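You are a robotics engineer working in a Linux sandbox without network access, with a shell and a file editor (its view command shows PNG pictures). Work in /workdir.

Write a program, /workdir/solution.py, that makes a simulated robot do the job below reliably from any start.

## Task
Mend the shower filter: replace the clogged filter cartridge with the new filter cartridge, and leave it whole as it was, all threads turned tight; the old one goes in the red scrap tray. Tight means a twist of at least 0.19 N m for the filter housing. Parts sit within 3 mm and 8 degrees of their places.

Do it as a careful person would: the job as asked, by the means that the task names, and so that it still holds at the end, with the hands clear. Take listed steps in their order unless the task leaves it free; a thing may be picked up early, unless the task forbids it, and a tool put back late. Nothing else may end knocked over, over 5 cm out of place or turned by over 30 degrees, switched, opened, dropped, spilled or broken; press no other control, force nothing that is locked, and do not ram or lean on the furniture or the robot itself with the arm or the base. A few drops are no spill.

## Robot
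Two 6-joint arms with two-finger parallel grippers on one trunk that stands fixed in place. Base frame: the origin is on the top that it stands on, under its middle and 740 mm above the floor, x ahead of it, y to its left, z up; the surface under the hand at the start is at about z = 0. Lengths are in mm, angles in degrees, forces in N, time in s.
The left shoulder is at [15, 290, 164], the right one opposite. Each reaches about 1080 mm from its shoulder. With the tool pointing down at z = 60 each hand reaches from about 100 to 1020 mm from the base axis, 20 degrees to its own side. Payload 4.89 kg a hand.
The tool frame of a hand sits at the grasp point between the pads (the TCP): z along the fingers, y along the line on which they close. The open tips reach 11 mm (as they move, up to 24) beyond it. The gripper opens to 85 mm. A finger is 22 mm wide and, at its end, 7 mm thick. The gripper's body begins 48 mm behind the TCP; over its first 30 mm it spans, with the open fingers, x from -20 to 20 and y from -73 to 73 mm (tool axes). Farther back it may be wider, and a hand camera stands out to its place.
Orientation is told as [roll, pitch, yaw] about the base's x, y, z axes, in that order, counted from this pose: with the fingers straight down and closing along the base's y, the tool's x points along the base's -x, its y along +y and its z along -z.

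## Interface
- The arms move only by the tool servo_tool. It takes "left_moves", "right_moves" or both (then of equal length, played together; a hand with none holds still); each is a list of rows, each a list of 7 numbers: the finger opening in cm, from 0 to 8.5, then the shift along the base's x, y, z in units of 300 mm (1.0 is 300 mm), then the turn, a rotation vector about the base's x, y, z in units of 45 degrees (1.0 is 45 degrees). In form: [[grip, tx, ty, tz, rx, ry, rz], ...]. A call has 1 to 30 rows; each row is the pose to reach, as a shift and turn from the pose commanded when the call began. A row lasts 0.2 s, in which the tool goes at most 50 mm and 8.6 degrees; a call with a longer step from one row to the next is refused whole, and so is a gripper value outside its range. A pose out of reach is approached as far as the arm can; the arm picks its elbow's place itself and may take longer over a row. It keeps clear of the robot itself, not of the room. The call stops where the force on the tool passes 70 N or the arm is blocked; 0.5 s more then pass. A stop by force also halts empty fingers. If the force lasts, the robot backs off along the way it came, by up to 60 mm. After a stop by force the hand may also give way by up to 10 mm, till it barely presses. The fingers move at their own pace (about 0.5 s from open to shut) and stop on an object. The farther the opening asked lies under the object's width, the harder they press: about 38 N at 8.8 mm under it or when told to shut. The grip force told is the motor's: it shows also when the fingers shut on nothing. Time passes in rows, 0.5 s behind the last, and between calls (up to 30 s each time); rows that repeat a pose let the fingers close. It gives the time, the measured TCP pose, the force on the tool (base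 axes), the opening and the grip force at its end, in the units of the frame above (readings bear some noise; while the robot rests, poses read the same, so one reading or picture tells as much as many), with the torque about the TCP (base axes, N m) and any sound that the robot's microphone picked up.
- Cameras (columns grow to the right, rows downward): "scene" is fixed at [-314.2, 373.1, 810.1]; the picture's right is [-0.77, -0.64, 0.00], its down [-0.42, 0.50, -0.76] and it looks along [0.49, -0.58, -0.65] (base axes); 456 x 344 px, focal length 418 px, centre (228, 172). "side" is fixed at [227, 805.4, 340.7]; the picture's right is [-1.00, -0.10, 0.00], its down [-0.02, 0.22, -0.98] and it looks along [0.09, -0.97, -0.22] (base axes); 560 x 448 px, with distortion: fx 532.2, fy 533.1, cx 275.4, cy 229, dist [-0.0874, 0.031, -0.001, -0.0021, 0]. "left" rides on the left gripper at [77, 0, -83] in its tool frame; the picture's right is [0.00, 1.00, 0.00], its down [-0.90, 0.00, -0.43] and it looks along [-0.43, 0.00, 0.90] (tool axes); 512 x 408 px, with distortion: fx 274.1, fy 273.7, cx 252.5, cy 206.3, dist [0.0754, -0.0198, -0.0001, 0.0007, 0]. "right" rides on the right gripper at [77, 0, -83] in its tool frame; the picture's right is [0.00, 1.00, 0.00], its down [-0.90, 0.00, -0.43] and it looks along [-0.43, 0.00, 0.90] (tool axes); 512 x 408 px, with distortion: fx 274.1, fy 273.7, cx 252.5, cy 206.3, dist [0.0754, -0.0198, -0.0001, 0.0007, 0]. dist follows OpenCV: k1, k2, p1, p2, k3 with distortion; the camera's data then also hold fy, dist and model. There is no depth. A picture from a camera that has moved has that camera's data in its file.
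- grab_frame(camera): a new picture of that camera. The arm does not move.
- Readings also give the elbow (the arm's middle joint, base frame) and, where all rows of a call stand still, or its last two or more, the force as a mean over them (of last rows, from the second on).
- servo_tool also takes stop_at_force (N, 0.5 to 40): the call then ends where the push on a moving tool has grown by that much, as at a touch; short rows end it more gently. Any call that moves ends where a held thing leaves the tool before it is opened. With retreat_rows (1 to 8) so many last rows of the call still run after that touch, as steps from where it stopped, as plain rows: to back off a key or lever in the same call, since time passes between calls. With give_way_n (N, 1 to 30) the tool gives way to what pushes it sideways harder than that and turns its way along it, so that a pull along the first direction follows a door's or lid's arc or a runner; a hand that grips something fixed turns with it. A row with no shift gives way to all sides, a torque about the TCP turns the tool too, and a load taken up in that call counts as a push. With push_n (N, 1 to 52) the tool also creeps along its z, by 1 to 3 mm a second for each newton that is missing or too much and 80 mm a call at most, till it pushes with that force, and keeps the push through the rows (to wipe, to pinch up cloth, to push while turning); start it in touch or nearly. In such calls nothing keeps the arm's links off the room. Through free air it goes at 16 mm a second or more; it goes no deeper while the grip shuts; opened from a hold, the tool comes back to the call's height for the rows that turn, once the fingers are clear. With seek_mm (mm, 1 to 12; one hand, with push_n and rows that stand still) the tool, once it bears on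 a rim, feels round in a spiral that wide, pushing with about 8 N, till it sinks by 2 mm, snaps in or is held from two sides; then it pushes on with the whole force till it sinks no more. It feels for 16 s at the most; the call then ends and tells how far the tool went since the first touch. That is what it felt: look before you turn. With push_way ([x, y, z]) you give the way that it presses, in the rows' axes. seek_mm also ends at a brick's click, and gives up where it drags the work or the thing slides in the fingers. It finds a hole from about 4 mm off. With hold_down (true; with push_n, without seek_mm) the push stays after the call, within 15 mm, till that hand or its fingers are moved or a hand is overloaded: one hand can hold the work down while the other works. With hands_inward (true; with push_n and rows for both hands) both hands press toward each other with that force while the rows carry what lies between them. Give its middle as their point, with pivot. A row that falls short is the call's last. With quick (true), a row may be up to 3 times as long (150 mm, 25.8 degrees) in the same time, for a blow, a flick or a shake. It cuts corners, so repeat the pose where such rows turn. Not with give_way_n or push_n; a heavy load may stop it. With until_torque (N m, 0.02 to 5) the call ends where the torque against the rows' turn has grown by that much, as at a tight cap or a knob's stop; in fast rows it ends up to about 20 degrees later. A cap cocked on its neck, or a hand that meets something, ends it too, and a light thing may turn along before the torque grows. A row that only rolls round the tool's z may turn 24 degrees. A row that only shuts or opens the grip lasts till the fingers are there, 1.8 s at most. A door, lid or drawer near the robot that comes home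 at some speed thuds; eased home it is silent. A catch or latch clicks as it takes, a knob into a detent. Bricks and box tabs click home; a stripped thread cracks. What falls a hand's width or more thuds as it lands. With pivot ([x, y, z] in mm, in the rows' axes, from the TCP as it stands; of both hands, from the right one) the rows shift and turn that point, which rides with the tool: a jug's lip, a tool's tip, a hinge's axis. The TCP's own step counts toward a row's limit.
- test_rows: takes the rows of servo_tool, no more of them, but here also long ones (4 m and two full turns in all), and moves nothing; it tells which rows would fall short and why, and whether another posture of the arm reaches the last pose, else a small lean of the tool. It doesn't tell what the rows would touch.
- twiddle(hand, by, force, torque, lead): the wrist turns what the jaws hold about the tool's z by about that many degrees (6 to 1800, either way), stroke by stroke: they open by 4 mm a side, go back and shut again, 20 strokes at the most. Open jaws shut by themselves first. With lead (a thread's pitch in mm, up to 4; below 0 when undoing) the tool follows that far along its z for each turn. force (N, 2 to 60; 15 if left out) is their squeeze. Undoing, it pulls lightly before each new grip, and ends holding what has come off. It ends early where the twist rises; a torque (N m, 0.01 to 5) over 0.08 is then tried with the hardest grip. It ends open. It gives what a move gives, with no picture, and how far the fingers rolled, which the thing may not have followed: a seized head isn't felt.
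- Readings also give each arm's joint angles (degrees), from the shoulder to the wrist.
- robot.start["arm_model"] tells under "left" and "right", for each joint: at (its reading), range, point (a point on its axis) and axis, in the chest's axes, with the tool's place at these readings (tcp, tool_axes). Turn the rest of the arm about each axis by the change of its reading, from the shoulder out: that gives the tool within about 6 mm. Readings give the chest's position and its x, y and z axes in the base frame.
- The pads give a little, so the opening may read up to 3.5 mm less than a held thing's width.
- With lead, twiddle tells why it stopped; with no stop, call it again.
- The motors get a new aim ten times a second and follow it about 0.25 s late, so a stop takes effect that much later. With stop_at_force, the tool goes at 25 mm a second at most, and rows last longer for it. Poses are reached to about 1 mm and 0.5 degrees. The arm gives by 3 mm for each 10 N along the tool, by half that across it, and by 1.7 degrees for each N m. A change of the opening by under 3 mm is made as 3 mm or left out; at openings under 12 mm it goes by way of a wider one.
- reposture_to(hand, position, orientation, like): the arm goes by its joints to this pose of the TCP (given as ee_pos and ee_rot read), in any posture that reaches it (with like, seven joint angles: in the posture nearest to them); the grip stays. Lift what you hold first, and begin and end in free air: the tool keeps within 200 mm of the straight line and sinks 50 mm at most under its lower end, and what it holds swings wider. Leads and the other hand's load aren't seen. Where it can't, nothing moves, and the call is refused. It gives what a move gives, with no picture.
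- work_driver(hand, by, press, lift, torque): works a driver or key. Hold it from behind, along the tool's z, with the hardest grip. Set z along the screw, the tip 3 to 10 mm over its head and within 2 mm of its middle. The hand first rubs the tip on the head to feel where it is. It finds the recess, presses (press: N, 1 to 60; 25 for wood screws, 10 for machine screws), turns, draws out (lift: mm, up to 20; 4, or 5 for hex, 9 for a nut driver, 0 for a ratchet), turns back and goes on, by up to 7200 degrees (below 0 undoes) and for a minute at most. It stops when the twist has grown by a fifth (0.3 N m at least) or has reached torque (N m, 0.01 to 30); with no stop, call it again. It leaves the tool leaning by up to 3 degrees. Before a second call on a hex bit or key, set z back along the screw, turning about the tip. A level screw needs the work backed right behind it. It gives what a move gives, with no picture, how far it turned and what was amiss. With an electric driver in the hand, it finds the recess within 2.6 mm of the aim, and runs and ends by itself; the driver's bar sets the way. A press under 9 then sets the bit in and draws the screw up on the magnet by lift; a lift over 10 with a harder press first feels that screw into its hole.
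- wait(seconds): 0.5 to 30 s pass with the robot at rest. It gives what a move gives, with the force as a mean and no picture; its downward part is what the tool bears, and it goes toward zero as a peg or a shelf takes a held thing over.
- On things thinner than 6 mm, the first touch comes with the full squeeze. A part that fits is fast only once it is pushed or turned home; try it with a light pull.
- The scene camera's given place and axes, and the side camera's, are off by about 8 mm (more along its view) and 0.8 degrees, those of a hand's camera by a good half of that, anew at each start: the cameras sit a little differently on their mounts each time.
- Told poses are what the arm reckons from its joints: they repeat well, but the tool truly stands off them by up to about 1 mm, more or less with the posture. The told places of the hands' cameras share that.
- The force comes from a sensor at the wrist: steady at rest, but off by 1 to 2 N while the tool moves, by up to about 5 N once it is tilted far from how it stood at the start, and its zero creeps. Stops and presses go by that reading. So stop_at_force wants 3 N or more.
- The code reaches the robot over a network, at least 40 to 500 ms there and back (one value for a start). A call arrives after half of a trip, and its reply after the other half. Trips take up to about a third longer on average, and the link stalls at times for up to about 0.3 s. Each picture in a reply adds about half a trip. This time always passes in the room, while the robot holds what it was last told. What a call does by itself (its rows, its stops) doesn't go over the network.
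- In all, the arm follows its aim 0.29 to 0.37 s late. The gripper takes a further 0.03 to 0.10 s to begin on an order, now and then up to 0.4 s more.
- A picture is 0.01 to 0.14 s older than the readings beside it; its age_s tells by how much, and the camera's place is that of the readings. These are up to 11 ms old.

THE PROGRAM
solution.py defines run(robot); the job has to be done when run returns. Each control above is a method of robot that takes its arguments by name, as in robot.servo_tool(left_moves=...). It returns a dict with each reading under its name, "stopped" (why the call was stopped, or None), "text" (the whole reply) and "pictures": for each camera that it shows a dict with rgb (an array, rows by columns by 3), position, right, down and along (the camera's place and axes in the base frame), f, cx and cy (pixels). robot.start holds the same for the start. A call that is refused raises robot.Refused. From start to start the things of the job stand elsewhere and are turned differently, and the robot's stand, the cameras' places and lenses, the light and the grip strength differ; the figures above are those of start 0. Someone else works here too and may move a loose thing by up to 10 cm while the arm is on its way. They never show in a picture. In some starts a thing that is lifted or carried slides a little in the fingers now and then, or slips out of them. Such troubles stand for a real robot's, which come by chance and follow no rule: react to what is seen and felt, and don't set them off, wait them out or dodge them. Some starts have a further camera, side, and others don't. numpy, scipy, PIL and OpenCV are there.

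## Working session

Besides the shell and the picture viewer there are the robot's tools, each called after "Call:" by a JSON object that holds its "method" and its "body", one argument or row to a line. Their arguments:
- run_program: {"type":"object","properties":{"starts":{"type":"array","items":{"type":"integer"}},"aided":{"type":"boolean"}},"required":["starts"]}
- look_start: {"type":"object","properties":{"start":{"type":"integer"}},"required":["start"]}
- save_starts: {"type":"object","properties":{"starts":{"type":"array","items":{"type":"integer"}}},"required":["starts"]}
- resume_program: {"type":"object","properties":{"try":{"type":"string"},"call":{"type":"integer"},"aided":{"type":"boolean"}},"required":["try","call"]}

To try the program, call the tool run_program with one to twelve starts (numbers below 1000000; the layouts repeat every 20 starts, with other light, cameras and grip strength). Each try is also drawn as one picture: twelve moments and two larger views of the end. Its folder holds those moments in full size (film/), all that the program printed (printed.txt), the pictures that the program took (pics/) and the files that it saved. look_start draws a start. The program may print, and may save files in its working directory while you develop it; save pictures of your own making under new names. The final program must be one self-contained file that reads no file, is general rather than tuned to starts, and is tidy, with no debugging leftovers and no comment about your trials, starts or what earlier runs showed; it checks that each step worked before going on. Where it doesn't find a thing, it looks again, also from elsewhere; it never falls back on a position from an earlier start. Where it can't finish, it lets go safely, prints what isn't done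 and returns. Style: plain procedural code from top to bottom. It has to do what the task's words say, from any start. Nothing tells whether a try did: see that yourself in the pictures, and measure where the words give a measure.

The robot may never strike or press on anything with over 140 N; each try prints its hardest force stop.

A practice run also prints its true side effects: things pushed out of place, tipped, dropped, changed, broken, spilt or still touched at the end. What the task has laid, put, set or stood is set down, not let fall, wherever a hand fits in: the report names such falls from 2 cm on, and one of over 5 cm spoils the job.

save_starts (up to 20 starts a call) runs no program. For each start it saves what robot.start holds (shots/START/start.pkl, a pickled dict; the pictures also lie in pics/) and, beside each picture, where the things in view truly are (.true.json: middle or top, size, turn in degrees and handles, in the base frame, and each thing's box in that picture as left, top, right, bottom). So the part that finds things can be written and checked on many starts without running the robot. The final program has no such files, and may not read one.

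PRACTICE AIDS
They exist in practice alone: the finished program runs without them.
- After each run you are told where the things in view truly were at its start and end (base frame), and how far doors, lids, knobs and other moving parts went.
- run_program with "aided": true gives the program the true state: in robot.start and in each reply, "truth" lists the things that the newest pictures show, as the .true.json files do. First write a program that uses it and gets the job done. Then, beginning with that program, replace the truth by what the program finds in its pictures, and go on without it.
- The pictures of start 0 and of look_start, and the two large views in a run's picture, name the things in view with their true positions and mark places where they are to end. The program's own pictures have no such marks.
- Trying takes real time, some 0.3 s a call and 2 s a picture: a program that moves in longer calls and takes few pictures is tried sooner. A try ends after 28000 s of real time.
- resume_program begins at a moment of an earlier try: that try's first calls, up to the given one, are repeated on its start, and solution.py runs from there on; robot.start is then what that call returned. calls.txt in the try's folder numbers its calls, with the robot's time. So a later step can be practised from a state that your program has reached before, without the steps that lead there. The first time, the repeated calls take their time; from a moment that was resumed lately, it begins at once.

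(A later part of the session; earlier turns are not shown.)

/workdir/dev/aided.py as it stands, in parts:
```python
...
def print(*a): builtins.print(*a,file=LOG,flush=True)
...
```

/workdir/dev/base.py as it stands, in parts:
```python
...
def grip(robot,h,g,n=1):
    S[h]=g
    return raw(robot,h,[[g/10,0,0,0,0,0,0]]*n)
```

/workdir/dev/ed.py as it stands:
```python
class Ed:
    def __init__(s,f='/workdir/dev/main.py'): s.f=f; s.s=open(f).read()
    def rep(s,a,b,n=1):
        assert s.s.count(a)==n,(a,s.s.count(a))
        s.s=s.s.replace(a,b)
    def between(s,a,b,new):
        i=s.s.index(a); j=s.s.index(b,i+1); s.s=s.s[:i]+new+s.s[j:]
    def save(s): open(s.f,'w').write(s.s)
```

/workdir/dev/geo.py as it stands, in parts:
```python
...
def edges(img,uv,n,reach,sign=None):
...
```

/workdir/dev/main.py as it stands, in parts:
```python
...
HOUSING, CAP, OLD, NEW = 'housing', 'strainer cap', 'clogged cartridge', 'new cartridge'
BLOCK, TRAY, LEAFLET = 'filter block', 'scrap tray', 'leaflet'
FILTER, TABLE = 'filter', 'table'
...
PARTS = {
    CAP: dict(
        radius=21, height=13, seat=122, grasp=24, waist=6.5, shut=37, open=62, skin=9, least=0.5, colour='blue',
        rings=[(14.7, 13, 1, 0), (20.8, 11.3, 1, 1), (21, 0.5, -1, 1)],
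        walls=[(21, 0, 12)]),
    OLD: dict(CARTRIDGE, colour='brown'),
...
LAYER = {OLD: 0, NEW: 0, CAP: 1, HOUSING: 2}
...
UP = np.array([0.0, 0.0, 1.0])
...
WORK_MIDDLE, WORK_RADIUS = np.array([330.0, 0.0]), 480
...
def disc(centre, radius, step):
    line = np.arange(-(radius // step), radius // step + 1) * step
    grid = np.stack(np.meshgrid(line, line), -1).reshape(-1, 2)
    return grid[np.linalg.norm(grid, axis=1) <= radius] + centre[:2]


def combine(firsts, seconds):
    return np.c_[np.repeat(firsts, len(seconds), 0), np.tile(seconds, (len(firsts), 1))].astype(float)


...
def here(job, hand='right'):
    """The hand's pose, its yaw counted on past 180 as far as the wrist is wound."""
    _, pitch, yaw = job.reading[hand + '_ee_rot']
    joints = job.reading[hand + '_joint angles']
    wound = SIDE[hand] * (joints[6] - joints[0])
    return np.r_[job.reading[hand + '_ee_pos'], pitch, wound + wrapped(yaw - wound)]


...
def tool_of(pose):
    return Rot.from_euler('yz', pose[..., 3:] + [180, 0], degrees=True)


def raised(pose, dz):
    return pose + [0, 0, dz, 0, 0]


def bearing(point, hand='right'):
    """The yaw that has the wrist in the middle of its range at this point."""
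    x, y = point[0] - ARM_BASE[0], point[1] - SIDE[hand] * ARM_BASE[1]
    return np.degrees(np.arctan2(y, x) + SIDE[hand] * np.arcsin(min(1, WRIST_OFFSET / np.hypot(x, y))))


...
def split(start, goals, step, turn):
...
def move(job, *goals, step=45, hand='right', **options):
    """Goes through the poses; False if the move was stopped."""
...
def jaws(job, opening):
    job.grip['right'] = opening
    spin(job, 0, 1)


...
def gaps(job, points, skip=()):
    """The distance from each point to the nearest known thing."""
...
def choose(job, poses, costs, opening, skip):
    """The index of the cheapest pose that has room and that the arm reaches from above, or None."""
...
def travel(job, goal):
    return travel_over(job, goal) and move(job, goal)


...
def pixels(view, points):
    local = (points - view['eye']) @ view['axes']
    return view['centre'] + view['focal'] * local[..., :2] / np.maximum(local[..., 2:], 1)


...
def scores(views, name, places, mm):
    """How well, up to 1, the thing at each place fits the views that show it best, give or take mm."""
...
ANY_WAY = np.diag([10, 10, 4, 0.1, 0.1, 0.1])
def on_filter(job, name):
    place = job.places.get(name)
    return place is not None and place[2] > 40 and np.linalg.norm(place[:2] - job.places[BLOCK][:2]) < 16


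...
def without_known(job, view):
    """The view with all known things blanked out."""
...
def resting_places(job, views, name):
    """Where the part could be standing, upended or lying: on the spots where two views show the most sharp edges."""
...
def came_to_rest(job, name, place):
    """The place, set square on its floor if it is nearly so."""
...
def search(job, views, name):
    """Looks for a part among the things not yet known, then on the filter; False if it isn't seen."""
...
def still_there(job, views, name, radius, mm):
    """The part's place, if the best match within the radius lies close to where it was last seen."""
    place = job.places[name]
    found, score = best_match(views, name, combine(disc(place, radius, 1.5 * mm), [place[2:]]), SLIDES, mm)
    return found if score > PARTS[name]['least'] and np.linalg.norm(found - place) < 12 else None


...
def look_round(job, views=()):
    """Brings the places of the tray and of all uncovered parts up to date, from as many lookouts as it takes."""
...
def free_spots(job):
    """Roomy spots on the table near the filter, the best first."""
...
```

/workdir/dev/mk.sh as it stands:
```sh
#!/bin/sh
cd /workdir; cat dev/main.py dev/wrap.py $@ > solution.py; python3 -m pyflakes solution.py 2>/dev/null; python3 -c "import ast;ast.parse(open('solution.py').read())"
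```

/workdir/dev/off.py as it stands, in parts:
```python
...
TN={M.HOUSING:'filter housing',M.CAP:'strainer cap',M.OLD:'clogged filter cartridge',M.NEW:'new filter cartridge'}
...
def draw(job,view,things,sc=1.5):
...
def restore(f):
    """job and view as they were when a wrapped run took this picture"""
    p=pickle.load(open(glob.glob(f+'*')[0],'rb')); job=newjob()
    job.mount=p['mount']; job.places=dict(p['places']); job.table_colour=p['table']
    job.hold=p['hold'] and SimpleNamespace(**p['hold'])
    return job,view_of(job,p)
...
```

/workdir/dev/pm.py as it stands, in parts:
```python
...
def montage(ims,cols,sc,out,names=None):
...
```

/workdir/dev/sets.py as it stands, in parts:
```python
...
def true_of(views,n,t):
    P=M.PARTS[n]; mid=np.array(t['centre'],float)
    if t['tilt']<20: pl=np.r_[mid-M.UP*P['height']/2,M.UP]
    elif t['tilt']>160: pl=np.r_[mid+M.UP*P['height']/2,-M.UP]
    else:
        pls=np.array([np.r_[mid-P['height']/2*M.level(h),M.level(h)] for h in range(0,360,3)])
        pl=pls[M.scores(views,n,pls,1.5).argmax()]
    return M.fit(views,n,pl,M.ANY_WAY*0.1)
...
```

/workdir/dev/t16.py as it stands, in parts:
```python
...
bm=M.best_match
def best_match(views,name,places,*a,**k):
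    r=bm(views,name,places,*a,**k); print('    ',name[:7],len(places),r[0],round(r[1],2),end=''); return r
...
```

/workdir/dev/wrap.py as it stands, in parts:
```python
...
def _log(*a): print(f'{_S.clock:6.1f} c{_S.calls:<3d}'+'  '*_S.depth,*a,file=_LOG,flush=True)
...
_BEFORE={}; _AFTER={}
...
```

```bash
cd /workdir/dev && python3 - <<'EOF'
from ed import Ed
e=Ed()
e.rep("lying: on the spots where two views show the most sharp edges.","lying: wherever two views show plenty of sharp edges.")
e.rep("    spots = spots[np.argsort(np.sort(busy, 0)[-2])[-1000:]]\n","    spots = spots[np.sort(busy, 0)[-2] > 0.11]\n")
e.rep("(np.abs(spots[:, 0] - WORK_MIDDLE[0]) < 350)","(np.abs(spots[:, 0] - WORK_MIDDLE[0]) < 325)")
e.rep("""    room = gaps(job, core).min(0)
    return places[room >= min(part['radius'] - 8, room.max())]
""","""    return places[gaps(job, core).min(0) > part['radius'] - 8]
""")
e.rep("""    rough, starts = scores(views, name, places, mm), []
""","""    if not len(places):
        return None, 0
    rough, starts = scores(views, name, places, mm), []
""")
e.between("def search(","def still_there(",'''def search(job, views, name):
    """Looks for a part on the filter, then among the things not yet known; False if it isn't seen."""
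    part, score = PARTS[name], 0
    if not any(on_filter(job, other) for other in PARTS if LAYER[other] >= LAYER[name]):
        stacked = combine(disc(job.places[BLOCK], 6, 3), [np.r_[part['seat'] + dz, UP] for dz in range(-9, 27, 3)])
        place, score = best_match(views, name, stacked, ANY_WAY / 4, 1.5)
    if score < 0.6:
        unknown = [without_known(job, view) for view in views]
        place, score = best_match(unknown, name, resting_places(job, unknown, name), ANY_WAY, 2.5, fits=10)
    if score > part['least']:
        job.places[name] = came_to_rest(job, name, place)
    return name in job.places


''')
e.save()
EOF
cd .. && cat >> dev/t16.py <<'EOF'
print('stacked false scores')
for r in (1,2,7,8,9,15):
    fs=sorted(glob.glob(f'runs/014_start{r}/p*lookround.pkl'))
    for i in range(0,min(len(fs)-1,12)):
        job,v=restore(fs[i][:-4])
        if abs(v['p']['tcp'][1]+170)>5: continue
        vs=[v,restore(fs[i+1][:-4])[1]]; on=[n[:3] for n in M.PARTS if M.on_filter(job,n)]; out=f'{r} {on}'.ljust(30)
        for n,part in M.PARTS.items():
            st=M.combine(M.disc(job.places[M.BLOCK], 6, 3), [np.r_[part['seat'] + dz, M.UP] for dz in range(-9, 27, 3)])
            out+=' %s %.2f'%(n[:3],bm(vs,n,st,M.ANY_WAY/4,1.5)[1])
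        print(out)
EOF
timeout 570 python3 -u dev/t16.py
```

```text
102 3     straine 156 [358.3  69.6 118.8   0.   -0.    1. ] 0.0     straine 5696 [ 143.6 -142.6   -1.6   -0.    -0.     1. ] 0.94  -> [-0.5 -0.6  0.5] 0 1s
102 3     clogged 156 [359.1  71.4  70.    0.    0.    1. ] 0.1     clogged 11532 [136.7 147.2  -1.7   0.   -0.    1. ] 0.85  -> [-0.9  0.2  0. ] 0 2s
102 3     new car 156 [358.3  68.9  58.5  -0.    0.    1. ] 0.32     new car 26574 [318.2 -60.1  -1.5   0.    0.    1. ] 0.78  -> [-0.5 -1.   0. ] 0 3s
102 3     housing 156 [357.9  68.2  63.9   0.   -0.    1. ] 0.24     housing 14515 [151.5  32.2  29.6   0.5   0.9  -0. ] 0.43  -> [-0.3 -0.8 -0.6] 91 4s
109 3     straine 156 [252.5 -31.1 113.5  -0.    0.    1. ] 0.0     straine 6208 [262.8 102.2  -0.3   0.   -0.    1. ] 0.93  -> [-1.2 -1.9  0.5] 0 1s
109 3     clogged 156 [254.1 -31.1  68.1  -0.   -0.    1. ] 0.17     clogged 12354 [ 107.1 -153.7   20.     0.6    0.8    0. ] 0.77  -> [-1.1 -1.4 -0.8] 90 2s
109 3     new car 156 [252.6 -31.3  42.3  -0.    0.    1. ] 0.35     new car 29481 [ 154.2 -265.4    0.4    0.     0.1    1. ] 0.75  -> [-1.2 -2.4  0. ] 0 4s
109 3     housing 156 [250.  -31.3  60.9  -0.   -0.    1. ] 0.25     housing 17619 [ 219.1 -220.5   29.8    0.9    0.4   -0. ] 0.51  -> [-1.  -1.6 -0.3] 91 5s
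113 3     straine 156 [205.5 -36.  131.1   0.   -0.    1. ] 0.0     straine 4863 [129.7  65.4  -0.8  -0.    0.    1. ] 0.95  -> [-1.3  0.5  0.5] 0 1s
113 3     clogged 156 [204.7 -29.2  68.3   0.   -0.    1. ] 0.19     clogged 11546 [ 203.1 -133.5   19.8   -0.7   -0.7   -0. ] 0.78  -> [ 0.1 -0.1 -1.6] 90 2s
113 3     new car 156 [202.  -28.9  40.9  -0.   -0.    1. ] 0.42     new car 23688 [ 347.2 -160.9   -1.2    0.     0.     1. ] 0.84  -> [-0.8  0.6  0. ] 0 3s
113 3     housing 156 [200.2 -29.5  65.2  -0.    0.    1. ] 0.32     housing 10106 [108.  220.9  -2.8   0.   -0.    1. ] 0.61  -> [-1.2  0.8  0. ] 0 4s
8 3     housing 156 [350.  -30.8  61.2  -0.    0.    1. ] 0.39     housing 13255 [240.6 -37.6  28.4   0.2   1.   -0. ] 0.44  -> [ 0.1 -1.2 -1.4] 91 4s
8 false 3     housing 156 [350.  -30.8  61.2  -0.    0.    1. ] 0.39     housing 0 None 0  -> None 91 1s
8 6     housing 156 [348.7 -30.3  62.2  -0.   -0.    1. ] 0.49     housing 13695 [241.2 -37.9  28.8   0.1   1.   -0. ] 0.47  -> [ 0.3 -1.4 -1. ] 91 9s
8 false 6     housing 156 [348.7 -30.3  62.2  -0.   -0.    1. ] 0.49     housing 0 None 0  -> None 91 2s
1 3     new car 13113 [ 409.8 -342.9   -1.1   -0.     0.     1. ] 0.76  -> [ 0.5 -2.7  0. ] 0 2s
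1 3     housing 156 [305.1 -81.1  60.    0.    0.    1. ] 0.68  -> [ 0.2 -1.1 -2. ] 0 1s
2 3     new car 10715 [318.4 -61.2  -0.7  -0.    0.    1. ] 0.78  -> [-0.9 -1.8  0. ] 0 2s
2 3     housing 156 [354.   69.4  61.2  -0.   -0.    1. ] 0.69  -> [-1.1 -0.8 -0.8] 0 1s
7 3     new car 12679 [ 180.  -186.    -1.3   -0.     0.     1. ] 0.82  -> [ 0.7 -0.4  0. ] 0 2s
7 3     housing 156 [255.2  20.7  61.1   0.   -0.    1. ] 0.72  -> [ 0.4  0.5 -0.9] 0 1s
8 3     new car 11749 [ 216.5 -159.6   -0.9    0.     0.     1. ] 0.79  -> [ 0.6 -2.   0. ] 0 2s
8 3     housing 156 [356.2 -31.5  60.8  -0.    0.    1. ] 0.67  -> [ 1.  -1.4 -1.2] 0 1s
9 3     new car 11563 [ 155.2 -262.3   -0.3    0.     0.     1. ] 0.75  -> [-0.5 -0.6  0. ] 0 2s
9 3     housing 156 [254.8 -30.4  60.7   0.   -0.    1. ] 0.74  -> [-0.2 -0.4 -1.3] 0 1s
15 3     new car 12121 [ 179.3 -209.6   -2.3   -0.     0.     1. ] 0.85  -> [-0.9 -1.1  0. ] 0 2s
15 3     housing 156 [304.9 -29.1  60.4  -0.   -0.    1. ] 0.69  -> [-0.1  0.7 -1.6] 0 1s
stacked false scores
1 ['str', 'clo']               str 0.92 clo 0.54 new 0.50 hou 0.39
1 ['clo']                      str 0.01 clo 0.76 new 0.18 hou 0.26
1 []                           str 0.00 clo 0.07 new 0.34 hou 0.20
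1 ['new']                      str 0.01 clo 0.03 new 0.84 hou 0.31
1 ['str', 'new']               str 0.92 clo 0.02 new 0.72 hou 0.44
1 ['str', 'new', 'hou']        str 0.01 clo 0.03 new 0.40 hou 0.63
2 ['str', 'clo']               str 0.92 clo 0.64 new 0.40 hou 0.32
2 ['clo']                      str 0.01 clo 0.74 new 0.06 hou 0.24
2 []                           str 0.00 clo 0.01 new 0.26 hou 0.18
2 ['new']                      str 0.01 clo 0.01 new 0.75 hou 0.25
2 ['str', 'new']               str 0.92 clo 0.04 new 0.71 hou 0.35
7 ['str', 'clo']               str 0.92 clo 0.53 new 0.50 hou 0.40
7 ['clo']                      str 0.01 clo 0.75 new 0.13 hou 0.34
7 []                           str 0.01 clo 0.74 new 0.17 hou 0.33
7 []                           str 0.00 clo 0.12 new 0.39 hou 0.23
7 ['new']                      str 0.01 clo 0.03 new 0.80 hou 0.34
7 ['new']                      str 0.01 clo 0.01 new 0.79 hou 0.35
8 ['str', 'clo']               str 0.91 clo 0.62 new 0.44 hou 0.42
8 ['clo']                      str 0.01 clo 0.71 new 0.11 hou 0.28
8 []                           str 0.00 clo 0.07 new 0.22 hou 0.28
8 ['new']                      str 0.01 clo 0.02 new 0.78 hou 0.28
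8 ['str', 'new']               str 0.92 clo 0.04 new 0.76 hou 0.38
8 ['str', 'new']               str 0.91 clo 0.04 new 0.71 hou 0.39
9 ['str', 'clo']               str 0.93 clo 0.57 new 0.58 hou 0.41
9 ['clo']                      str 0.01 clo 0.77 new 0.06 hou 0.32
9 []                           str 0.00 clo 0.21 new 0.42 hou 0.25
9 []                           str 0.00 clo 0.19 new 0.40 hou 0.26
9 ['new']                      str 0.01 clo 0.01 new 0.86 hou 0.31
9 ['str', 'new']               str 0.92 clo 0.01 new 0.72 hou 0.38
15 ['str', 'clo']              str 0.93 clo 0.61 new 0.42 hou 0.41
15 ['clo']                     str 0.01 clo 0.78 new 0.15 hou 0.24
15 []                          str 0.01 clo 0.76 new 0.10 hou 0.27
15 []                          str 0.00 clo 0.12 new 0.35 hou 0.18
15 ['new']                     str 0.01 clo 0.02 new 0.81 hou 0.26
15 ['str', 'new']              str 0.92 clo 0.02 new 0.71 hou 0.42
```

```bash
cd /workdir && sed -i 's/if score < 0.6:/if score < 0.56:/' dev/main.py && cat > dev/sum.py <<'EOF'
import sys,re,glob
# one line per take/put with anything unusual
for pat in sys.argv[1:]:
  for run in sorted(glob.glob(pat),key=lambda s:int(s.split('start')[1])):
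    L=open(run+'/log.txt').read().split('\n'); out=[]
    for l in L:
        t=re.sub(r'\s+',' ',l)
        if 'Traceback' in t or 'Error' in t: out.append(t)
        if 'STOP' in t and not re.search(r"stop_at_force': [46]\}|until_torque",t): out.append(t[:170])
        if re.search(r'< (take|put|screw_home|inspect) -> False',t): out.append(t[:60])
        if '> take' in t: out.append('T:'+t.split('take')[1].strip()[:3])
        m=re.search(r'= plan_grasp .*, (-?[\d.]+)\)',t)
        if m and float(m[1]): out.append('slant '+m[1])
        m=re.search(r'= lower .*-> (-?[\d.]+)',t)
        if m and abs(float(m[1]))>2: out.append('high '+m[1])
        m=re.search(r'= check_lie .*None (\[.*?\])err (\[.*?\]) tilt (\S+)',t)
        if m:
            v=[float(x) for x in m[1][1:-1].split()]; e=[float(x) for x in m[2][1:-1].split()]
            if max(map(abs,e))>2 or abs(v[0])>1.5: out.append(f'lie {m[1]} err {m[2]} {m[3]}')
        m=re.search(r"best_match \dv (\w+).*fits.*\], ([\d.]+)\) (err.*tilt \S+)",t)
        if m: out.append(f'search {m[1]} {m[2]} {m[3]}')
        m=re.search(r'= calibrate \d+v 2v .*(err \[.*?\])',t)
        if m: out.append('cal '+m[1])
        m=re.search(r"until_torque.*\[.*, (-?[\d.]+)\]$",t)
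        if m: out.append('tq '+m[1])
    print(run,L[-2].split()[0],'s:',' | '.join(out)); print()
EOF
python3 dev/sum.py 'runs/014_start[12579]' runs/014_start15
```

```text
runs/014_start1 569.1 s: cal err [-0. -0.6 0. ] | search new 0.74 err [ 0.5 -2.7 -1.1] tilt 2/0 | T:hou | T:str | T:clo | T:new | T:str | T:hou | tq -0.17

runs/014_start2 577.9 s: cal err [-0.3 -0.9 0. ] | search new 0.76 err [-0.9 -1.8 -0.7] tilt 1/0 | T:hou | T:str | T:clo | T:new | T:str | T:hou |  389.5 c268 < take -> False  | search housing 0.66 err [-2.3 -1.7 -0.5] tilt 1/0 | T:hou | tq -0.24

runs/014_start7 593.7 s: cal err [0.3 0.4 0. ] | search new 0.81 err [ 0.8 -0.3 -1.3] tilt 1/0 | T:hou | T:str | T:clo |  231.1 c140 STOP servo_tool {} stopped in row 4 (right hand): the held thing left the tool; the commanded pose is now the measured one [254.9, 19.4, 189.7] [0.4, 0.3, 0.4 |  231.1 c140 < put -> False  | search clogged 0.73 err [ 0.3 -0.2 -1.3] tilt 1/0 | T:clo | T:new | T:str |  383.4 c244 < take -> False  | search strainer 0.92 err [ 0.6 -0.2 -1.1] tilt 0/0 | T:str | T:hou | tq -0.22

runs/014_start9 536.2 s: cal err [ 0.2 -0.2 0. ] | search new 0.75 err [-0.4 -0.6 -0.4] tilt 1/0 | T:hou | T:str | T:clo | T:new | slant 30.00 | lie [-23.1 54.2 -30. ] err [-0. 0.6 -1.9] 0/0 | T:new | T:str | T:hou | tq -0.23

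runs/014_start15 576.7 s: cal err [-0.3 0.5 0. ] | search new 0.84 err [-0.9 -1.1 -2.4] tilt 2/0 | T:hou | T:str | T:clo |  246.7 c140 STOP servo_tool {} stopped in row 4 (right hand): the held thing left the tool; the commanded pose is now the measured one [304.9, -29.9, 189.9] [-0.6, 0.3, - |  246.7 c140 < put -> False  | search clogged 0.75 err [ 0.1 0.3 -1.6] tilt 1/0 | T:clo | T:new | T:str | T:hou | tq -0.18
```

```bash
cd /workdir && cat > dev/inj_drop.py <<'EOF'
import os as _os
_rng=np.random.default_rng(int.from_bytes(_os.urandom(4),'little'))
_DROPS={(HOUSING,_rng.choice([TABLE,FILTER])),(OLD,TRAY),(NEW,FILTER)}
def _drop(job,where):
    n=job.hold.name
    if (n,where) not in _DROPS: return
    _DROPS.remove((n,where))
    for _ in range(20):
        spot=free_spots(job)[_rng.integers(4)]; yaw=bearing(spot)+_rng.uniform(-150,150); pitch=_rng.choice([-30,45])
        poses=np.array([[*spot[:2],120,pitch,yaw]])
        if choose(job,poses,np.zeros(1),85,[]) is not None: break
    _log('INJECT drop',n,poses[0]); travel(job,poses[0]); g=job.grip['right']; jaws(job,85); move(job,raised(here(job),80)); jaws(job,g)
_BEFORE['put']=_drop
_FLIP=[1]
def _flip(r,job,name,where):
    if name!=CAP or where!=TABLE or not _FLIP: return
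    _FLIP.pop(); c=job.places[CAP]; best=None
    ps=np.array([[*c[:2],0,-35,y] for y in bearing(c)+np.arange(-165,166,15)],float)
    ps[:,:3]=c[:3]+6.5*UP-12*tool_of(ps).apply(UP); ps[:,2]=26.3
    for p in _rng.permutation(ps):
        q=np.r_[p[:2],90,80,p[4]]
        if choose(job,p[None],np.zeros(1),62,[CAP]) is not None and choose(job,q[None],np.zeros(1),62,[CAP]) is not None: best=p; break
    _log('INJECT flip',best)
    if best is None: return
    jaws(job,62); travel(job,raised(best,85)); move(job,best,step=8,stop_at_force=8); jaws(job,37); move(job,raised(best,100)); move(job,np.r_[best[:2],126,80,best[4]]); move(job,np.r_[best[:2],75,80,best[4]],step=8,stop_at_force=8)
    jaws(job,70); move(job,raised(here(job),120)); look_round(job)
_AFTER['transfer']=_flip
EOF
dev/mk.sh dev/inj_drop.py
```

```text
(no output)
```

Call:
{"method": "run_program", "body": {
  "starts": [3,4,5,6],
  "aided": true
}}

```text
start 3: the program ran to its end; ended at 775 s after 534 calls; force stops 0; side effects: none; picture: runs/015_start3/film.png
truly, at the start (base frame, mm): new filter cartridge middle [271.0, -70.0, 40.0], turned -120.0 degrees; strainer cap middle [305.0, 70.0, 128.0], turned -90.0 degrees; filter housing middle [305.0, 70.0, 110.0], turned -90.0 degrees; clogged filter cartridge middle [305.0, 70.0, 90.0], turned -90.0 degrees; scrap top [138.0, 242.0, 4.0], turned -71.0 degrees; leaflet middle [548.0, 76.0, 133.0], turned -108.0 degrees
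truly, at the end (base frame, mm): new filter cartridge middle [271.0, -70.0, 40.0], turned -120.0 degrees; strainer cap middle [306.0, 225.0, 6.0], turned -60.0 degrees; filter housing middle [178.0, 32.0, 29.0], turned 10.0 degrees; clogged filter cartridge middle [138.0, 245.0, 44.0], turned 56.0 degrees; scrap top [138.0, 243.0, 4.0], turned -71.0 degrees; leaflet middle [548.0, 76.0, 133.0], turned -108.0 degrees
Stopped: the clogged cartridge could not be moved. Not done: put the clogged cartridge in the tray; fit the new cartridge, the cap and the housing.

start 4: the program ran to its end; ended at 736 s after 515 calls; force stops 0; side effects: none; picture: runs/015_start4/film.png
truly, at the start (base frame, mm): new filter cartridge middle [324.0, 75.0, 40.0], turned -179.0 degrees; strainer cap middle [255.0, 20.0, 128.0], turned -90.0 degrees; filter housing middle [255.0, 20.0, 110.0], turned -90.0 degrees; clogged filter cartridge middle [255.0, 20.0, 90.0], turned -90.0 degrees; scrap top [102.0, 237.0, 4.0], turned -93.0 degrees; leaflet middle [528.0, -33.0, 133.0], turned -97.0 degrees
truly, at the end (base frame, mm): new filter cartridge middle [324.0, 75.0, 40.0], turned -179.0 degrees; strainer cap middle [291.0, -135.0, 6.0], turned -90.0 degrees; filter housing middle [155.0, -100.0, 29.0], turned 135.0 degrees; clogged filter cartridge middle [106.0, 237.0, 44.0], turned -112.0 degrees; scrap top [103.0, 237.0, 4.0], turned -93.0 degrees; leaflet middle [528.0, -33.0, 133.0], turned -97.0 degrees
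Stopped: the clogged cartridge could not be moved. Not done: put the clogged cartridge in the tray; fit the new cartridge, the cap and the housing.

start 5: the program ran to its end; ended at 792 s after 492 calls; force stops 0; side effects: none; picture: runs/015_start5/film.png
truly, at the start (base frame, mm): new filter cartridge middle [263.0, -197.0, 40.0], turned -101.0 degrees; strainer cap middle [355.0, 20.0, 128.0], turned -90.0 degrees; filter housing middle [355.0, 20.0, 110.0], turned -90.0 degrees; clogged filter cartridge middle [355.0, 20.0, 90.0], turned -90.0 degrees; scrap top [211.0, 188.0, 4.0], turned -54.0 degrees; leaflet middle [600.0, -66.0, 133.0], turned -83.0 degrees
truly, at the end (base frame, mm): new filter cartridge middle [355.0, 19.0, 90.0], turned -167.0 degrees; strainer cap middle [355.0, 19.0, 128.0], turned -91.0 degrees; filter housing middle [233.0, 17.0, 29.0], turned -60.0 degrees; clogged filter cartridge middle [210.0, 187.0, 44.0], turned 111.0 degrees; scrap top [211.0, 188.0, 4.0], turned -54.0 degrees; red scrap tray middle [211.0, 188.0, 15.0], turned -54.0 degrees
Stopped: the hand has no way to grip the housing. Not done: fit the new cartridge, the cap and the housing.

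start 6: the program ran to its end; ended at 862 s after 617 calls; force stops 0; side effects: none; picture: runs/015_start6/film.png
truly, at the start (base frame, mm): new filter cartridge middle [268.0, 32.0, 40.0], turned -94.0 degrees; strainer cap middle [305.0, -80.0, 128.0], turned -90.0 degrees; filter housing middle [305.0, -80.0, 110.0], turned -90.0 degrees; clogged filter cartridge middle [305.0, -80.0, 90.0], turned -90.0 degrees; scrap top [356.0, 186.0, 4.0], turned -84.0 degrees; leaflet middle [544.0, -178.0, 133.0], turned -72.0 degrees; red scrap tray middle [356.0, 186.0, 15.0], turned -84.0 degrees
truly, at the end (base frame, mm): new filter cartridge middle [305.0, -80.0, 90.0], turned 115.0 degrees; strainer cap middle [295.0, -79.0, 135.0], turned 146.0 degrees; filter housing middle [170.0, -75.0, 48.0], turned 61.0 degrees; clogged filter cartridge middle [356.0, 189.0, 25.0], turned -97.0 degrees; scrap top [356.0, 186.0, 4.0], turned -84.0 degrees; leaflet middle [544.0, -178.0, 133.0], turned -72.0 degrees
Stopped: the strainer cap could not be moved. Not done: fit the new cartridge, the cap and the housing.
```

```bash
cd /workdir; cat > dev/from.sh <<'EOF'
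#!/bin/sh
# from.sh run pattern lines [occurrence]
n=$(grep -n -- "$2" $1/log.txt | sed -n "${4:-1}p" | cut -d: -f1); sed -n "$n,\$p" $1/log.txt | grep -v -e ' pic ' -e 'arr([0-9]*, 6) arr(2, 6) 1.50' -e set_down_any -e 'find_flat' -e '> look_round' -e '< look_round' -e 'arr(156, 6)' -e '> inspect' | sed -e 's/arr([0-9, ]*) //g' -e 's/stopped in row/row/' -e 's/(right hand): the force on the tool changed by as much as was asked; the commanded pose now l//' -e 's/   */ /g' -e 's/strainer cap/cap/g' -e 's/clogged cartridge/old/g' -e 's/new cartridge/new/g' -e 's/servo_tool //' -e "s/{'fits': 10}/S/" -e 's/ gf .*//' -e 's/best_match/bm/' -e 's/^ *[0-9.]* c/c/' | head -$3 | cut -c1-${W:-150}
EOF
chmod +x dev/from.sh; dev/from.sh runs/015_start3 "INJECT flip" 62
```

```text
c152 INJECT flip None
c152 > transfer old scrap tray
c152 > take old
c154 = plan_grasp old -> ([304.5 69.7 126. 0. 0. ], 0.00) 
c159 = bm 1v old 1 -> ([303.84 69.86 50. 0. 0. 1. ], 0.69) err [-1.2 -0.1 0. ] tilt 0/0 
c163 = bm 1v old 1 -> ([303.9 69.67 50. 0. 0. 1. ], 0.71) err [-1.1 -0.3 0. ] tilt 0/0 
c165 = close_on old 0.00 -> True at [303.4 69.5 126.5 -0.2 0.1] op 41.6
c165 < take -> True 
c166 INJECT drop old [ 230. -165. 120. -30. 160.5]
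c172 > put scrap tray
c173 = plan_put scrap tray -> ([137.5 242.5 4. ], 160.40) 
c175 < put -> False 
c176 = open_up -> None at [137.1 242.3 189.7 0.2 160.5] op 66.4
c191 = bm 3v old 2.50 S -> ([ 189.58 -150.48 -0.76 -0.01 -0. 1. ], 0.85) err [-0.7 -0.5 -0.8] tilt 0/0 cpu 1.8
c191 = bm 3v housing 2.50 S -> ([165.38 76.78 24.48 0.5 -0.87 0.05], 0.31) err [11.3 3.2 -2.3] tilt 87/91 cpu 7.3
c196 = bm 4v housing 2.50 S -> ([160.7 77.23 29.99 0.49 -0.87 -0.03], 0.36) err [ 6.3 3.4 -0.2] tilt 91/91 cpu 9.2
c196 > take old
c198 = plan_grasp old -> ([ 189.3 -150.5 76. 0. 90. ], 0.00) 
c203 = bm 1v old 1 -> ([ 189.11 -150.46 0. 0. 0. 1. ], 0.82) err [-0.9 -0.5 0. ] tilt 0/0 
c207 = bm 1v old 1 -> ([ 189.08 -150.51 0. 0. 0. 1. ], 0.77) err [-0.9 -0.5 0. ] tilt 0/0 
c209 = close_on old 0.00 -> True at [ 189.3 -151. 76.1 -0.4 90. ] op 41.6
c209 < take -> True 
c209 > put scrap tray
c210 = plan_put scrap tray -> ([137.5 245. 4. ], 90.00) 
c214 = check_lie view -> None [ 0. 76.1 0.4]err [ 0.2 -0.3 0.2] tilt 0/0 pitch 0.0 
c218 STOP {'stop_at_force': 4} row 6 [137.7, 244.9, 80.1] [0.3, -0.2, 0.3] [0.05, 0.03, 0.0]
c218 = lower [137.5 244.8 80.2 0. 90. ] -> -0.15 at [137.7 244.9 80.1 -0.1 90. ] op 41.6
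c219 = open_up -> None at [137.8 244.9 80.1 0.3 90. ] op 66.4
c224 = bm 2v old 1 -> ([138.14 245.51 3.63 -0.01 -0.01 1. ], 0.77) err [-0.3 0.1 -0.4] tilt 1/0 
c224 < inspect -> True 
c224 < put -> True cpu 1.2
c239 = bm 3v old [] 2.50 S -> (None, 0) 
c244 = bm 4v old 2.50 S -> ([138.25 245.29 3.93 -0.01 -0.02 1. ], 0.79) err [-0.3 -0.4 -0.1] tilt 1/0 cpu 1.8
c244 > take old
c246 = plan_grasp old -> ([137.7 244.6 80. 0. 75. ], 0.00) 
c251 = bm 1v old 1 -> ([137.6 244.36 4. 0. 0. 1. ], 0.83) err [-0.4 -0.6 0. ] tilt 0/0 
c255 = bm 1v old 1 -> ([137.48 244.59 4. 0. 0. 1. ], 0.71) err [-0.5 -0.4 0. ] tilt 0/0 
c257 = close_on old 0.00 -> True at [137.4 245. 80.7 -0.3 75.4] op 41.6
c257 < take -> True 
c257 > put scrap tray
c258 = plan_put scrap tray -> ([137.5 242.5 4. ], 75.40) 
c262 = check_lie view -> None [ 0.8 76.7 0.3]err [ 0.1 -0.9 -0.5] tilt 0/0 pitch 0.0 
c266 STOP {'stop_at_force': 4} row 7 [138.0, 242.8, 80.7] [0.5, 0.4, 0.4] [0.03, 0.09, 0.01]
c266 = lower [137.6 243.1 80.8 0. 75.4] -> -0.11 at [138. 242.8 80.7 -0.3 75.4] op 41.6
c267 = open_up -> None at [138. 242.9 80.7 0.2 75.4] op 66.4
c272 = bm 2v old 1 -> ([138.03 243.64 3.35 -0.01 -0.01 1. ], 0.84) err [-0.5 0.3 -0.7] tilt 1/0 
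c272 < inspect -> True 
c272 < put -> True cpu 1.3
c287 = bm 3v old [] 2.50 S -> (None, 0) 
c292 = bm 4v old 2.50 S -> ([137.73 243.12 3.59 -0.01 -0.01 1. ], 0.77) err [-0.7 -0.4 -0.4] tilt 1/0 cpu 1.6
c292 > take old
c294 = plan_grasp old -> ([137.3 242.6 80. 0. 75. ], 0.00) 
c299 = bm 1v old 1 -> ([137.31 242.9 4. 0. 0. 1. ], 0.82) err [-0.7 -0.1 0. ] tilt 0/0 
c303 = bm 1v old 1 -> ([137.45 242.64 4. 0. 0. 1. ], 0.73) err [-0.5 -0.4 0. ] tilt 0/0 
c305 = close_on old 0.00 -> True at [137.6 242.3 80.6 -0.1 74.8] op 41.6
c305 < take -> True 
c305 > put scrap tray
c306 = plan_put scrap tray -> ([137.5 245. 4. ], 74.80) 
c310 = check_lie view -> None [-0.2 76.6 0.1]err [-0.4 -0.4 0.1] tilt 0/0 pitch 0.0 
c314 STOP {'stop_at_force': 4} row 6 [137.6, 245.2, 80.4] [0.4, 0.1, 0.5] [0.08, 0.03, 0.02]
c314 = lower [137.4 244.8 80.6 0. 74.8] -> -0.24 at [137.6 245.2 80.4 -0.2 74.8] op 41.6
c315 = open_up -> None at [137.6 245.2 80.4 -0.2 74.8] op 66.4
```

```bash
cd /workdir && grep INJECT runs/015_start*/log.txt | cut -c1-120; dev/from.sh runs/015_start5 "> transfer  housing filter" 40; grep -h "fits" runs/015_start[456]/log.txt | grep -v clogged | sed -e 's/  */ /g' -e 's/arr([0-9, ]*) //g'| cut -c1-170
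```

```text
runs/015_start3/log.txt: 113.7 c64    INJECT drop housing [170.   15.  120.   45.  -52.8]
runs/015_start3/log.txt: 223.6 c152 INJECT flip None
runs/015_start3/log.txt: 239.6 c166   INJECT drop clogged cartridge [ 230.  -165.   120.   -30.   160.5]
runs/015_start4/log.txt: 115.9 c63    INJECT drop housing [140.  -90.  120.   45.  202.5]
runs/015_start4/log.txt: 205.6 c138 INJECT flip None
runs/015_start4/log.txt: 222.0 c152   INJECT drop clogged cartridge [260.  180.  120.  -30.  -23.1]
runs/015_start5/log.txt: 126.1 c63    INJECT drop housing [230.   15.  120.   45.   25.4]
runs/015_start5/log.txt: 227.2 c130 INJECT flip [ 345.2 -130.4   26.3  -35.   -49.7]
runs/015_start5/log.txt: 295.8 c170   INJECT drop clogged cartridge [380.  180.  120.  -30.    7.9]
runs/015_start5/log.txt: 414.1 c247     INJECT drop new cartridge [380.  180.  120.  -30.  -66.3]
runs/015_start6/log.txt: 191.5 c133 INJECT flip [ 301.  -234.6   26.3  -35.   -49.6]
runs/015_start6/log.txt: 242.1 c168   INJECT drop clogged cartridge [215.  120.  120.   45.  -52.1]
runs/015_start6/log.txt: 345.3 c245     INJECT drop new cartridge [ 380.  -315.   120.    45.    88.6]
c489 > transfer housing filter
c489 > take housing
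c492 end
 70.8 c42 = best_match 3v new cartridge 2.50 {'fits': 10} -> ([324.53 74.32 -0.4 -0.02 0.01 1. ], 0.74) err [-0.2 -0.3 -0.4] tilt 1/0 cpu 1.4
 152.4 c88 = best_match 3v housing 2.50 {'fits': 10} -> ([201.48 -88.07 29.14 -0.97 -0.23 -0.01], 0.48) err [-0.2 0.8 -0.5] tilt 91/91 cpu 3.7
 75.9 c42 = best_match 3v new cartridge 2.50 {'fits': 10} -> ([ 262.52 -198.97 -0.62 0. 0.02 1. ], 0.80) err [-0.5 -1.3 -0.6] tilt 1/0 cpu 2.0
 165.6 c88 = best_match 3v housing 2.50 {'fits': 10} -> ([188.31 -4.03 28.61 0.9 0.44 -0.02], 0.48) err [-1.6 0.2 -1.3] tilt 91/91 cpu 5.9
 276.1 c156 = best_match 3v strainer cap 2.50 {'fits': 10} -> ([ 337.93 -223.63 18.41 -0.98 -0.19 0.01], 0.80) err [-1.4 -0.9 -1.5] tilt 90/90 cpu 1.3
 453.2 c272 = best_match 3v new cartridge 2.50 {'fits': 10} -> ([397.54 139.72 -0.73 -0.01 -0.02 1. ], 0.79) err [-0.9 -0.1 -0.7] tilt 1/0 cpu 2.2
 496.4 c298 = best_match 3v new cartridge 2.50 {'fits': 10} -> ([444.32 69.47 -0.9 0.01 -0.01 1. ], 0.71) err [-1.2 -0.9 -0.9] tilt 1/0 cpu 1.1
 604.6 c370 = best_match 3v strainer cap 2.50 {'fits': 10} -> ([ 347.93 -131.89 11.45 0.02 0.01 -1. ], 0.92) err [-0.9 -1.8 -1. ] tilt 178/180 cpu 1.8
 68.4 c42 = best_match 3v new cartridge 2.50 {'fits': 10} -> ([267.18 32.62 -0.97 0. -0.01 1. ], 0.78) err [-0.8 0.4 -1. ] tilt 0/0 cpu 1.6
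 381.3 c270 = best_match 3v new cartridge 2.50 {'fits': 10} -> ([ 378.49 -341.94 19.71 0.03 1. -0.01], 0.67) err [-0.1 0. -1.8] tilt 91/90 cpu 4.3
```

```bash
cd /workdir && dev/from.sh runs/015_start6 "> transfer  strainer cap filter" 95
```

```text
c347 > transfer cap filter
c347 > take cap
c349 = plan_grasp cap -> ([ 305.5 -239.9 24. 0. 0. ], 0.00) 
c354 = bm 1v cap 1 -> ([ 305.01 -245.44 0. 0. 0. 1. ], 0.67) err [ 0. -0.4 0.5] tilt 0/180 
c358 = bm 1v cap 1 -> ([ 305.06 -245.67 0. 0. 0. 1. ], 0.68) err [ 0.1 -0.7 0.5] tilt 0/180 
c360 = close_on cap 0.00 -> True at [ 305.8 -245.4 24.2 -0.1 0.4] op 40.0
c360 < take -> True 
c360 > put filter
c361 = plan_put filter -> ([304.7 -80. 122. ], 0.40) 
c365 = check_lie view -> None [ 0.8 24.2 0.1]err [-0.5 -0.1 0.2] tilt 0/179 pitch 0.0 
c369 STOP {'stop_at_force': 4} row 4 [305.7, -80.4, 154.3] [0.9, 0.0, 1.3] [0.01, 0.12, 0.02]
c369 = lower [305.5 -80. 146.2 0. 0.4] -> 8.06 at [305.7 -80.4 154.3 -0.3 0.3] op 40.0
c372 = open_up -> None at [305.7 -80.1 154. -0.3 1. ] op 62.4
c377 = bm 2v cap 1 -> ([306.03 -79.99 130.03 -0.02 -0. 1. ], 0.62) err [-0.1 0. 0.5] tilt 1/180 
c377 < inspect -> False 
c377 < put -> False 
c387 > take cap
c389 = plan_grasp cap -> ([305.6 -80. 154. -1. 0. ], 0.00) 
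c394 = bm 1v cap 1 -> ([305.74 -79.9 130.03 -0.02 -0. 1. ], 0.63) err [-0.4 0.1 0.5] tilt 1/180 
c398 = bm 1v cap 1 -> ([306.01 -80.3 130.03 -0.02 -0. 1. ], 0.57) err [-0.1 -0.3 0.5] tilt 1/180 
c400 = close_on cap 0.00 -> True at [305.6 -80.1 154.3 -1.4 0.1] op 40.0
c400 < take -> True 
c400 > put filter
c401 = plan_put filter -> ([304.7 -80. 122. ], -0.50) 
c405 = check_lie view -> None [ 0.2 24.3 0.4]err [ 0.3 -0.2 0.1] tilt 1/178 pitch 0.0 
c409 STOP {'stop_at_force': 4} row 3 [305.0, -80.2, 154.4] [0.8, 0.2, 1.1] [-0.02, 0.12, 0.0]
c409 = lower [304.9 -80. 146.4 0. -0.5] -> 7.97 at [305. -80.2 154.4 -0.2 -0.5] op 40.0
c412 = open_up -> None at [305.2 -80.1 153.6 -0.2 -1.5] op 62.4
c417 = bm 2v cap 1 -> ([305.27 -79.86 129.97 -0.02 -0. 1. ], 0.62) err [0.1 0.1 0.5] tilt 1/180 
c417 < inspect -> False 
c417 < put -> False 
c427 > take cap
c429 = plan_grasp cap -> ([304.8 -79.9 154. -1. -0. ], 0.00) 
c434 = bm 1v cap 1 -> ([305.01 -80.03 129.97 -0.02 -0. 1. ], 0.62) err [-0.1 -0. 0.5] tilt 1/180 
c438 = bm 1v cap 1 -> ([305.35 -79.92 129.97 -0.02 -0. 1. ], 0.56) err [0.2 0.1 0.5] tilt 1/180 
c440 = close_on cap 0.00 -> True at [305.7 -80. 154.3 -1.3 0.1] op 40.0
c440 < take -> True 
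c440 > put filter
c441 = plan_put filter -> ([304.7 -80. 122. ], 1.10) 
c445 = check_lie view -> None [ 0.9 24.3 0.3]err [-0.1 0.4 0.3] tilt 0/179 pitch 0.0 
c449 STOP {'stop_at_force': 4} row 3 [305.4, -80.1, 154.7] [0.9, -0.2, 1.2] [0.05, 0.14, 0.02]
c449 = lower [305.6 -80. 146.4 0. 1.1] -> 8.29 at [305.4 -80.1 154.7 0.2 1.2] op 40.0
c452 = open_up -> None at [305.6 -79.6 154. 0. 1.7] op 62.0
c457 = bm 2v cap 1 -> ([304.89 -79.81 130.21 -0.02 0. 1. ], 0.61) err [-0.3 0.2 0.7] tilt 1/180 
c457 < inspect -> False 
c457 < put -> False 
c467 > take cap
c469 = plan_grasp cap -> ([304.4 -79.8 154.2 -1.3 -0. ], 0.00) 
c474 = bm 1v cap 1 -> ([304.65 -79.95 130.21 -0.02 0. 1. ], 0.62) err [-0.5 0.1 0.7] tilt 1/180 
c478 = bm 1v cap 1 -> ([304.91 -80.05 130.21 -0.02 0. 1. ], 0.57) err [-0.2 -0. 0.7] tilt 1/180 
c480 = close_on cap 0.00 -> True at [305.2 -79.6 154.7 -1.2 0.3] op 40.0
c480 < take -> True 
c480 > put filter
c481 = plan_put filter -> ([304.7 -80. 122. ], -0.30) 
c485 = check_lie view -> None [ -3.7 31. -18.1]err [ 2.3 -0.1 -6.6] tilt 18/178 pitch 18.0 
c489 STOP {'stop_at_force': 4} row 5 [310.8, -80.4, 156.5] [0.8, -1.0, 1.9] [0.07, 0.1, -0.04]
c489 = lower [310.8 -80.1 152.7 18. -0.3] -> 3.83 at [310.8 -80.4 156.5 18.3 -0.5] op 40.0
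c491 = open_up -> None at [310.2 -80.4 155.2 18.3 -0.5] op 62.0
c496 = bm 2v cap 1 -> ([296.31 -78.43 120.62 0.22 -0.13 0.97], 0.49) err [ 2.7 -0.2 -8.1] tilt 15/147 
c496 < inspect -> False 
c496 < put -> False 
c511 > take cap
c513 = plan_grasp cap -> ([298.7 -79.9 146.1 -3.5 165. ], 0.00) 
c518 = bm 1v cap 1 -> ([295.5 -79.84 122.11 0.06 0. 1. ], 0.61) err [ 0.9 -0.8 -6.4] tilt 4/147 
c522 = bm 1v cap 1 -> ([297.01 -79.65 122.11 0.06 0. 1. ], 0.39) err [ 2.4 -0.6 -6.4] tilt 4/147 
c522 < take -> False 
c537 > take cap
c539 = plan_grasp cap -> ([295.8 -78.9 151.3 -0.3 165. ], 0.00) 
c544 = bm 1v cap 1 -> ([297.6 -80.57 127.28 0.01 0. 1. ], 0.57) err [ 2.6 -1.5 -1.2] tilt 0/147 
c548 = bm 1v cap 1 -> ([302.81 -80.35 127.28 0.01 0. 1. ], 0.47) err [ 7.9 -1.3 -1.2] tilt 0/147 
c548 < take -> False 
c563 > take cap
c565 = plan_grasp cap -> ([296.1 -79.2 150.7 -0.1 165. ], 0.00) 
c570 = bm 1v cap 1 -> ([298.23 -79.07 126.71 0. 0. 1. ], 0.58) err [ 3.3 -0. -1.8] tilt 0/147 
c574 = bm 1v cap 1 -> ([302.55 -79.22 126.71 0. 0. 1. ], 0.46) err [ 7.6 -0.2 -1.8] tilt 0/147 
c574 < take -> False 
c589 > take cap
c591 = plan_grasp cap -> ([296.8 -78.8 151.5 -2.8 165. ], 0.00) 
c596 = bm 1v cap 1 -> ([298.28 -80.7 127.51 0.05 0.01 1. ], 0.60) err [ 3.6 -1.7 -1. ] tilt 3/147 
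c600 = bm 1v cap 1 -> ([307.25 -82.28 127.51 0.05 0.01 1. ], 0.40) err [12.6 -3.2 -1. ] tilt 3/147 
c600 < take -> False 
c617 end
```

```bash
cd /workdir && grep -n " pic \|fits" runs/015_start3/log.txt | sed -n 12,40p | sed -e 's/  */ /g' -e 's/arr([0-9, ]*) //g'| cut -c1-170 | grep -B3 fits; cat > dev/t13.py <<'EOF'
from sets import *
import sys
run=sys.argv[1]; n={n[0]:n for n in M.PARTS}[sys.argv[2]]
vs=[]
for k in sys.argv[3:]:
    job,v=restore(run+'/p%02d_'%int(k)); vs.append(v)
t=v['p']['truth'][TN[n]]; mid=np.array(t['centre'],float); job.places.pop(n,None)
f=true_of(vs,n,t); un=[M.without_known(job,v) for v in vs]
print(t,f,[(round(float(M.scores([v],n,f[None],2.5)[0]),2),round(float(M.scores([v],n,f[None],.5)[0]),2)) for v in vs+un])
pl=M.resting_places(job,un,n); r=M.scores(un,n,pl,2.5); d=np.linalg.norm((pl-f)*[1,1,1,50,50,50],axis=1)
print('nearest',d.min(),r[d<8].max() if (d<8).any() else None,'rank',(r>r[d<8].max()).sum(),'top',r.max(),pl[r.argmax()])
g,s=M.best_match(un,n,pl,M.ANY_WAY,2.5,fits=10); print(g,s)
ims=[]
for v in un:
    uv=M.pixels(v,mid)
    for th in ([],[(n,f),(n,g)]):
        im=draw(job,v,th,4); im=cv2.copyMakeBorder(im,200,200,200,200,0); u=(uv*4).astype(int)+200
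        ims.append(im[max(0,u[1]-200):u[1]+200,max(0,u[0]-200):u[0]+200] if 0<uv[0]<512 and 0<uv[1]<408 else im[:340,:340])
montage(ims[::2]+ims[1::2],len(vs),0.9,'pics/m.png')
EOF
```

```text
46: 142.9 c85 pic 11 [230.1 110.4 419.9] [0.3, 0.1, -0.3]
50: 151.7 c90 pic 12 [400.2 -30. 419.9] [-0.1, 0.1, 169.9]
52: 151.7 c90 = best_match 3v housing 2.50 {'fits': 10} -> ([162.73 29.36 27.32 0.9 0.43 0.05], 0.32) err [28.1 17.8 0.7] tilt 87/91 cpu 6.8
53: 166.2 c95 pic 13 [280.1 119.3 420.5] [0.0, -0.4, 89.8]
55: 166.2 c95 = best_match 4v housing 2.50 {'fits': 10} -> ([161.27 77.4 30.55 0.48 -0.88 -0.02], 0.34) err [6.4 3.4 0.5] tilt 91/91 cpu 9.3
--
110: 264.9 c181 pic 23 [ 230.7 -169.7 420.1] [-0.2, -0.1, -0.1]
111: 270.0 c186 pic 24 [230.4 109.5 419.7] [0.0, 0.2, 0.2]
116: 279.5 c191 pic 25 [400.1 -29.8 420. ] [0.0, -0.1, 170.0]
119: 279.5 c191 = best_match 3v clogged cartridge 2.50 {'fits': 10} -> ([ 189.58 -150.48 -0.76 -0.01 -0. 1. ], 0.85) err [-0.7 -0.5 -0.8] tilt 0/0 cpu 1.8
121: 279.5 c191 = best_match 3v housing 2.50 {'fits': 10} -> ([165.38 76.78 24.48 0.5 -0.87 0.05], 0.31) err [11.3 3.2 -2.3] tilt 87/91 cpu 7.3
122: 298.8 c196 pic 26 [280.2 119.8 420.4] [0.1, 0.3, 90.0]
124: 298.8 c196 = best_match 4v housing 2.50 {'fits': 10} -> ([160.7 77.23 29.99 0.49 -0.87 -0.03], 0.36) err [ 6.3 3.4 -0.2] tilt 91/91 cpu 9.2
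```

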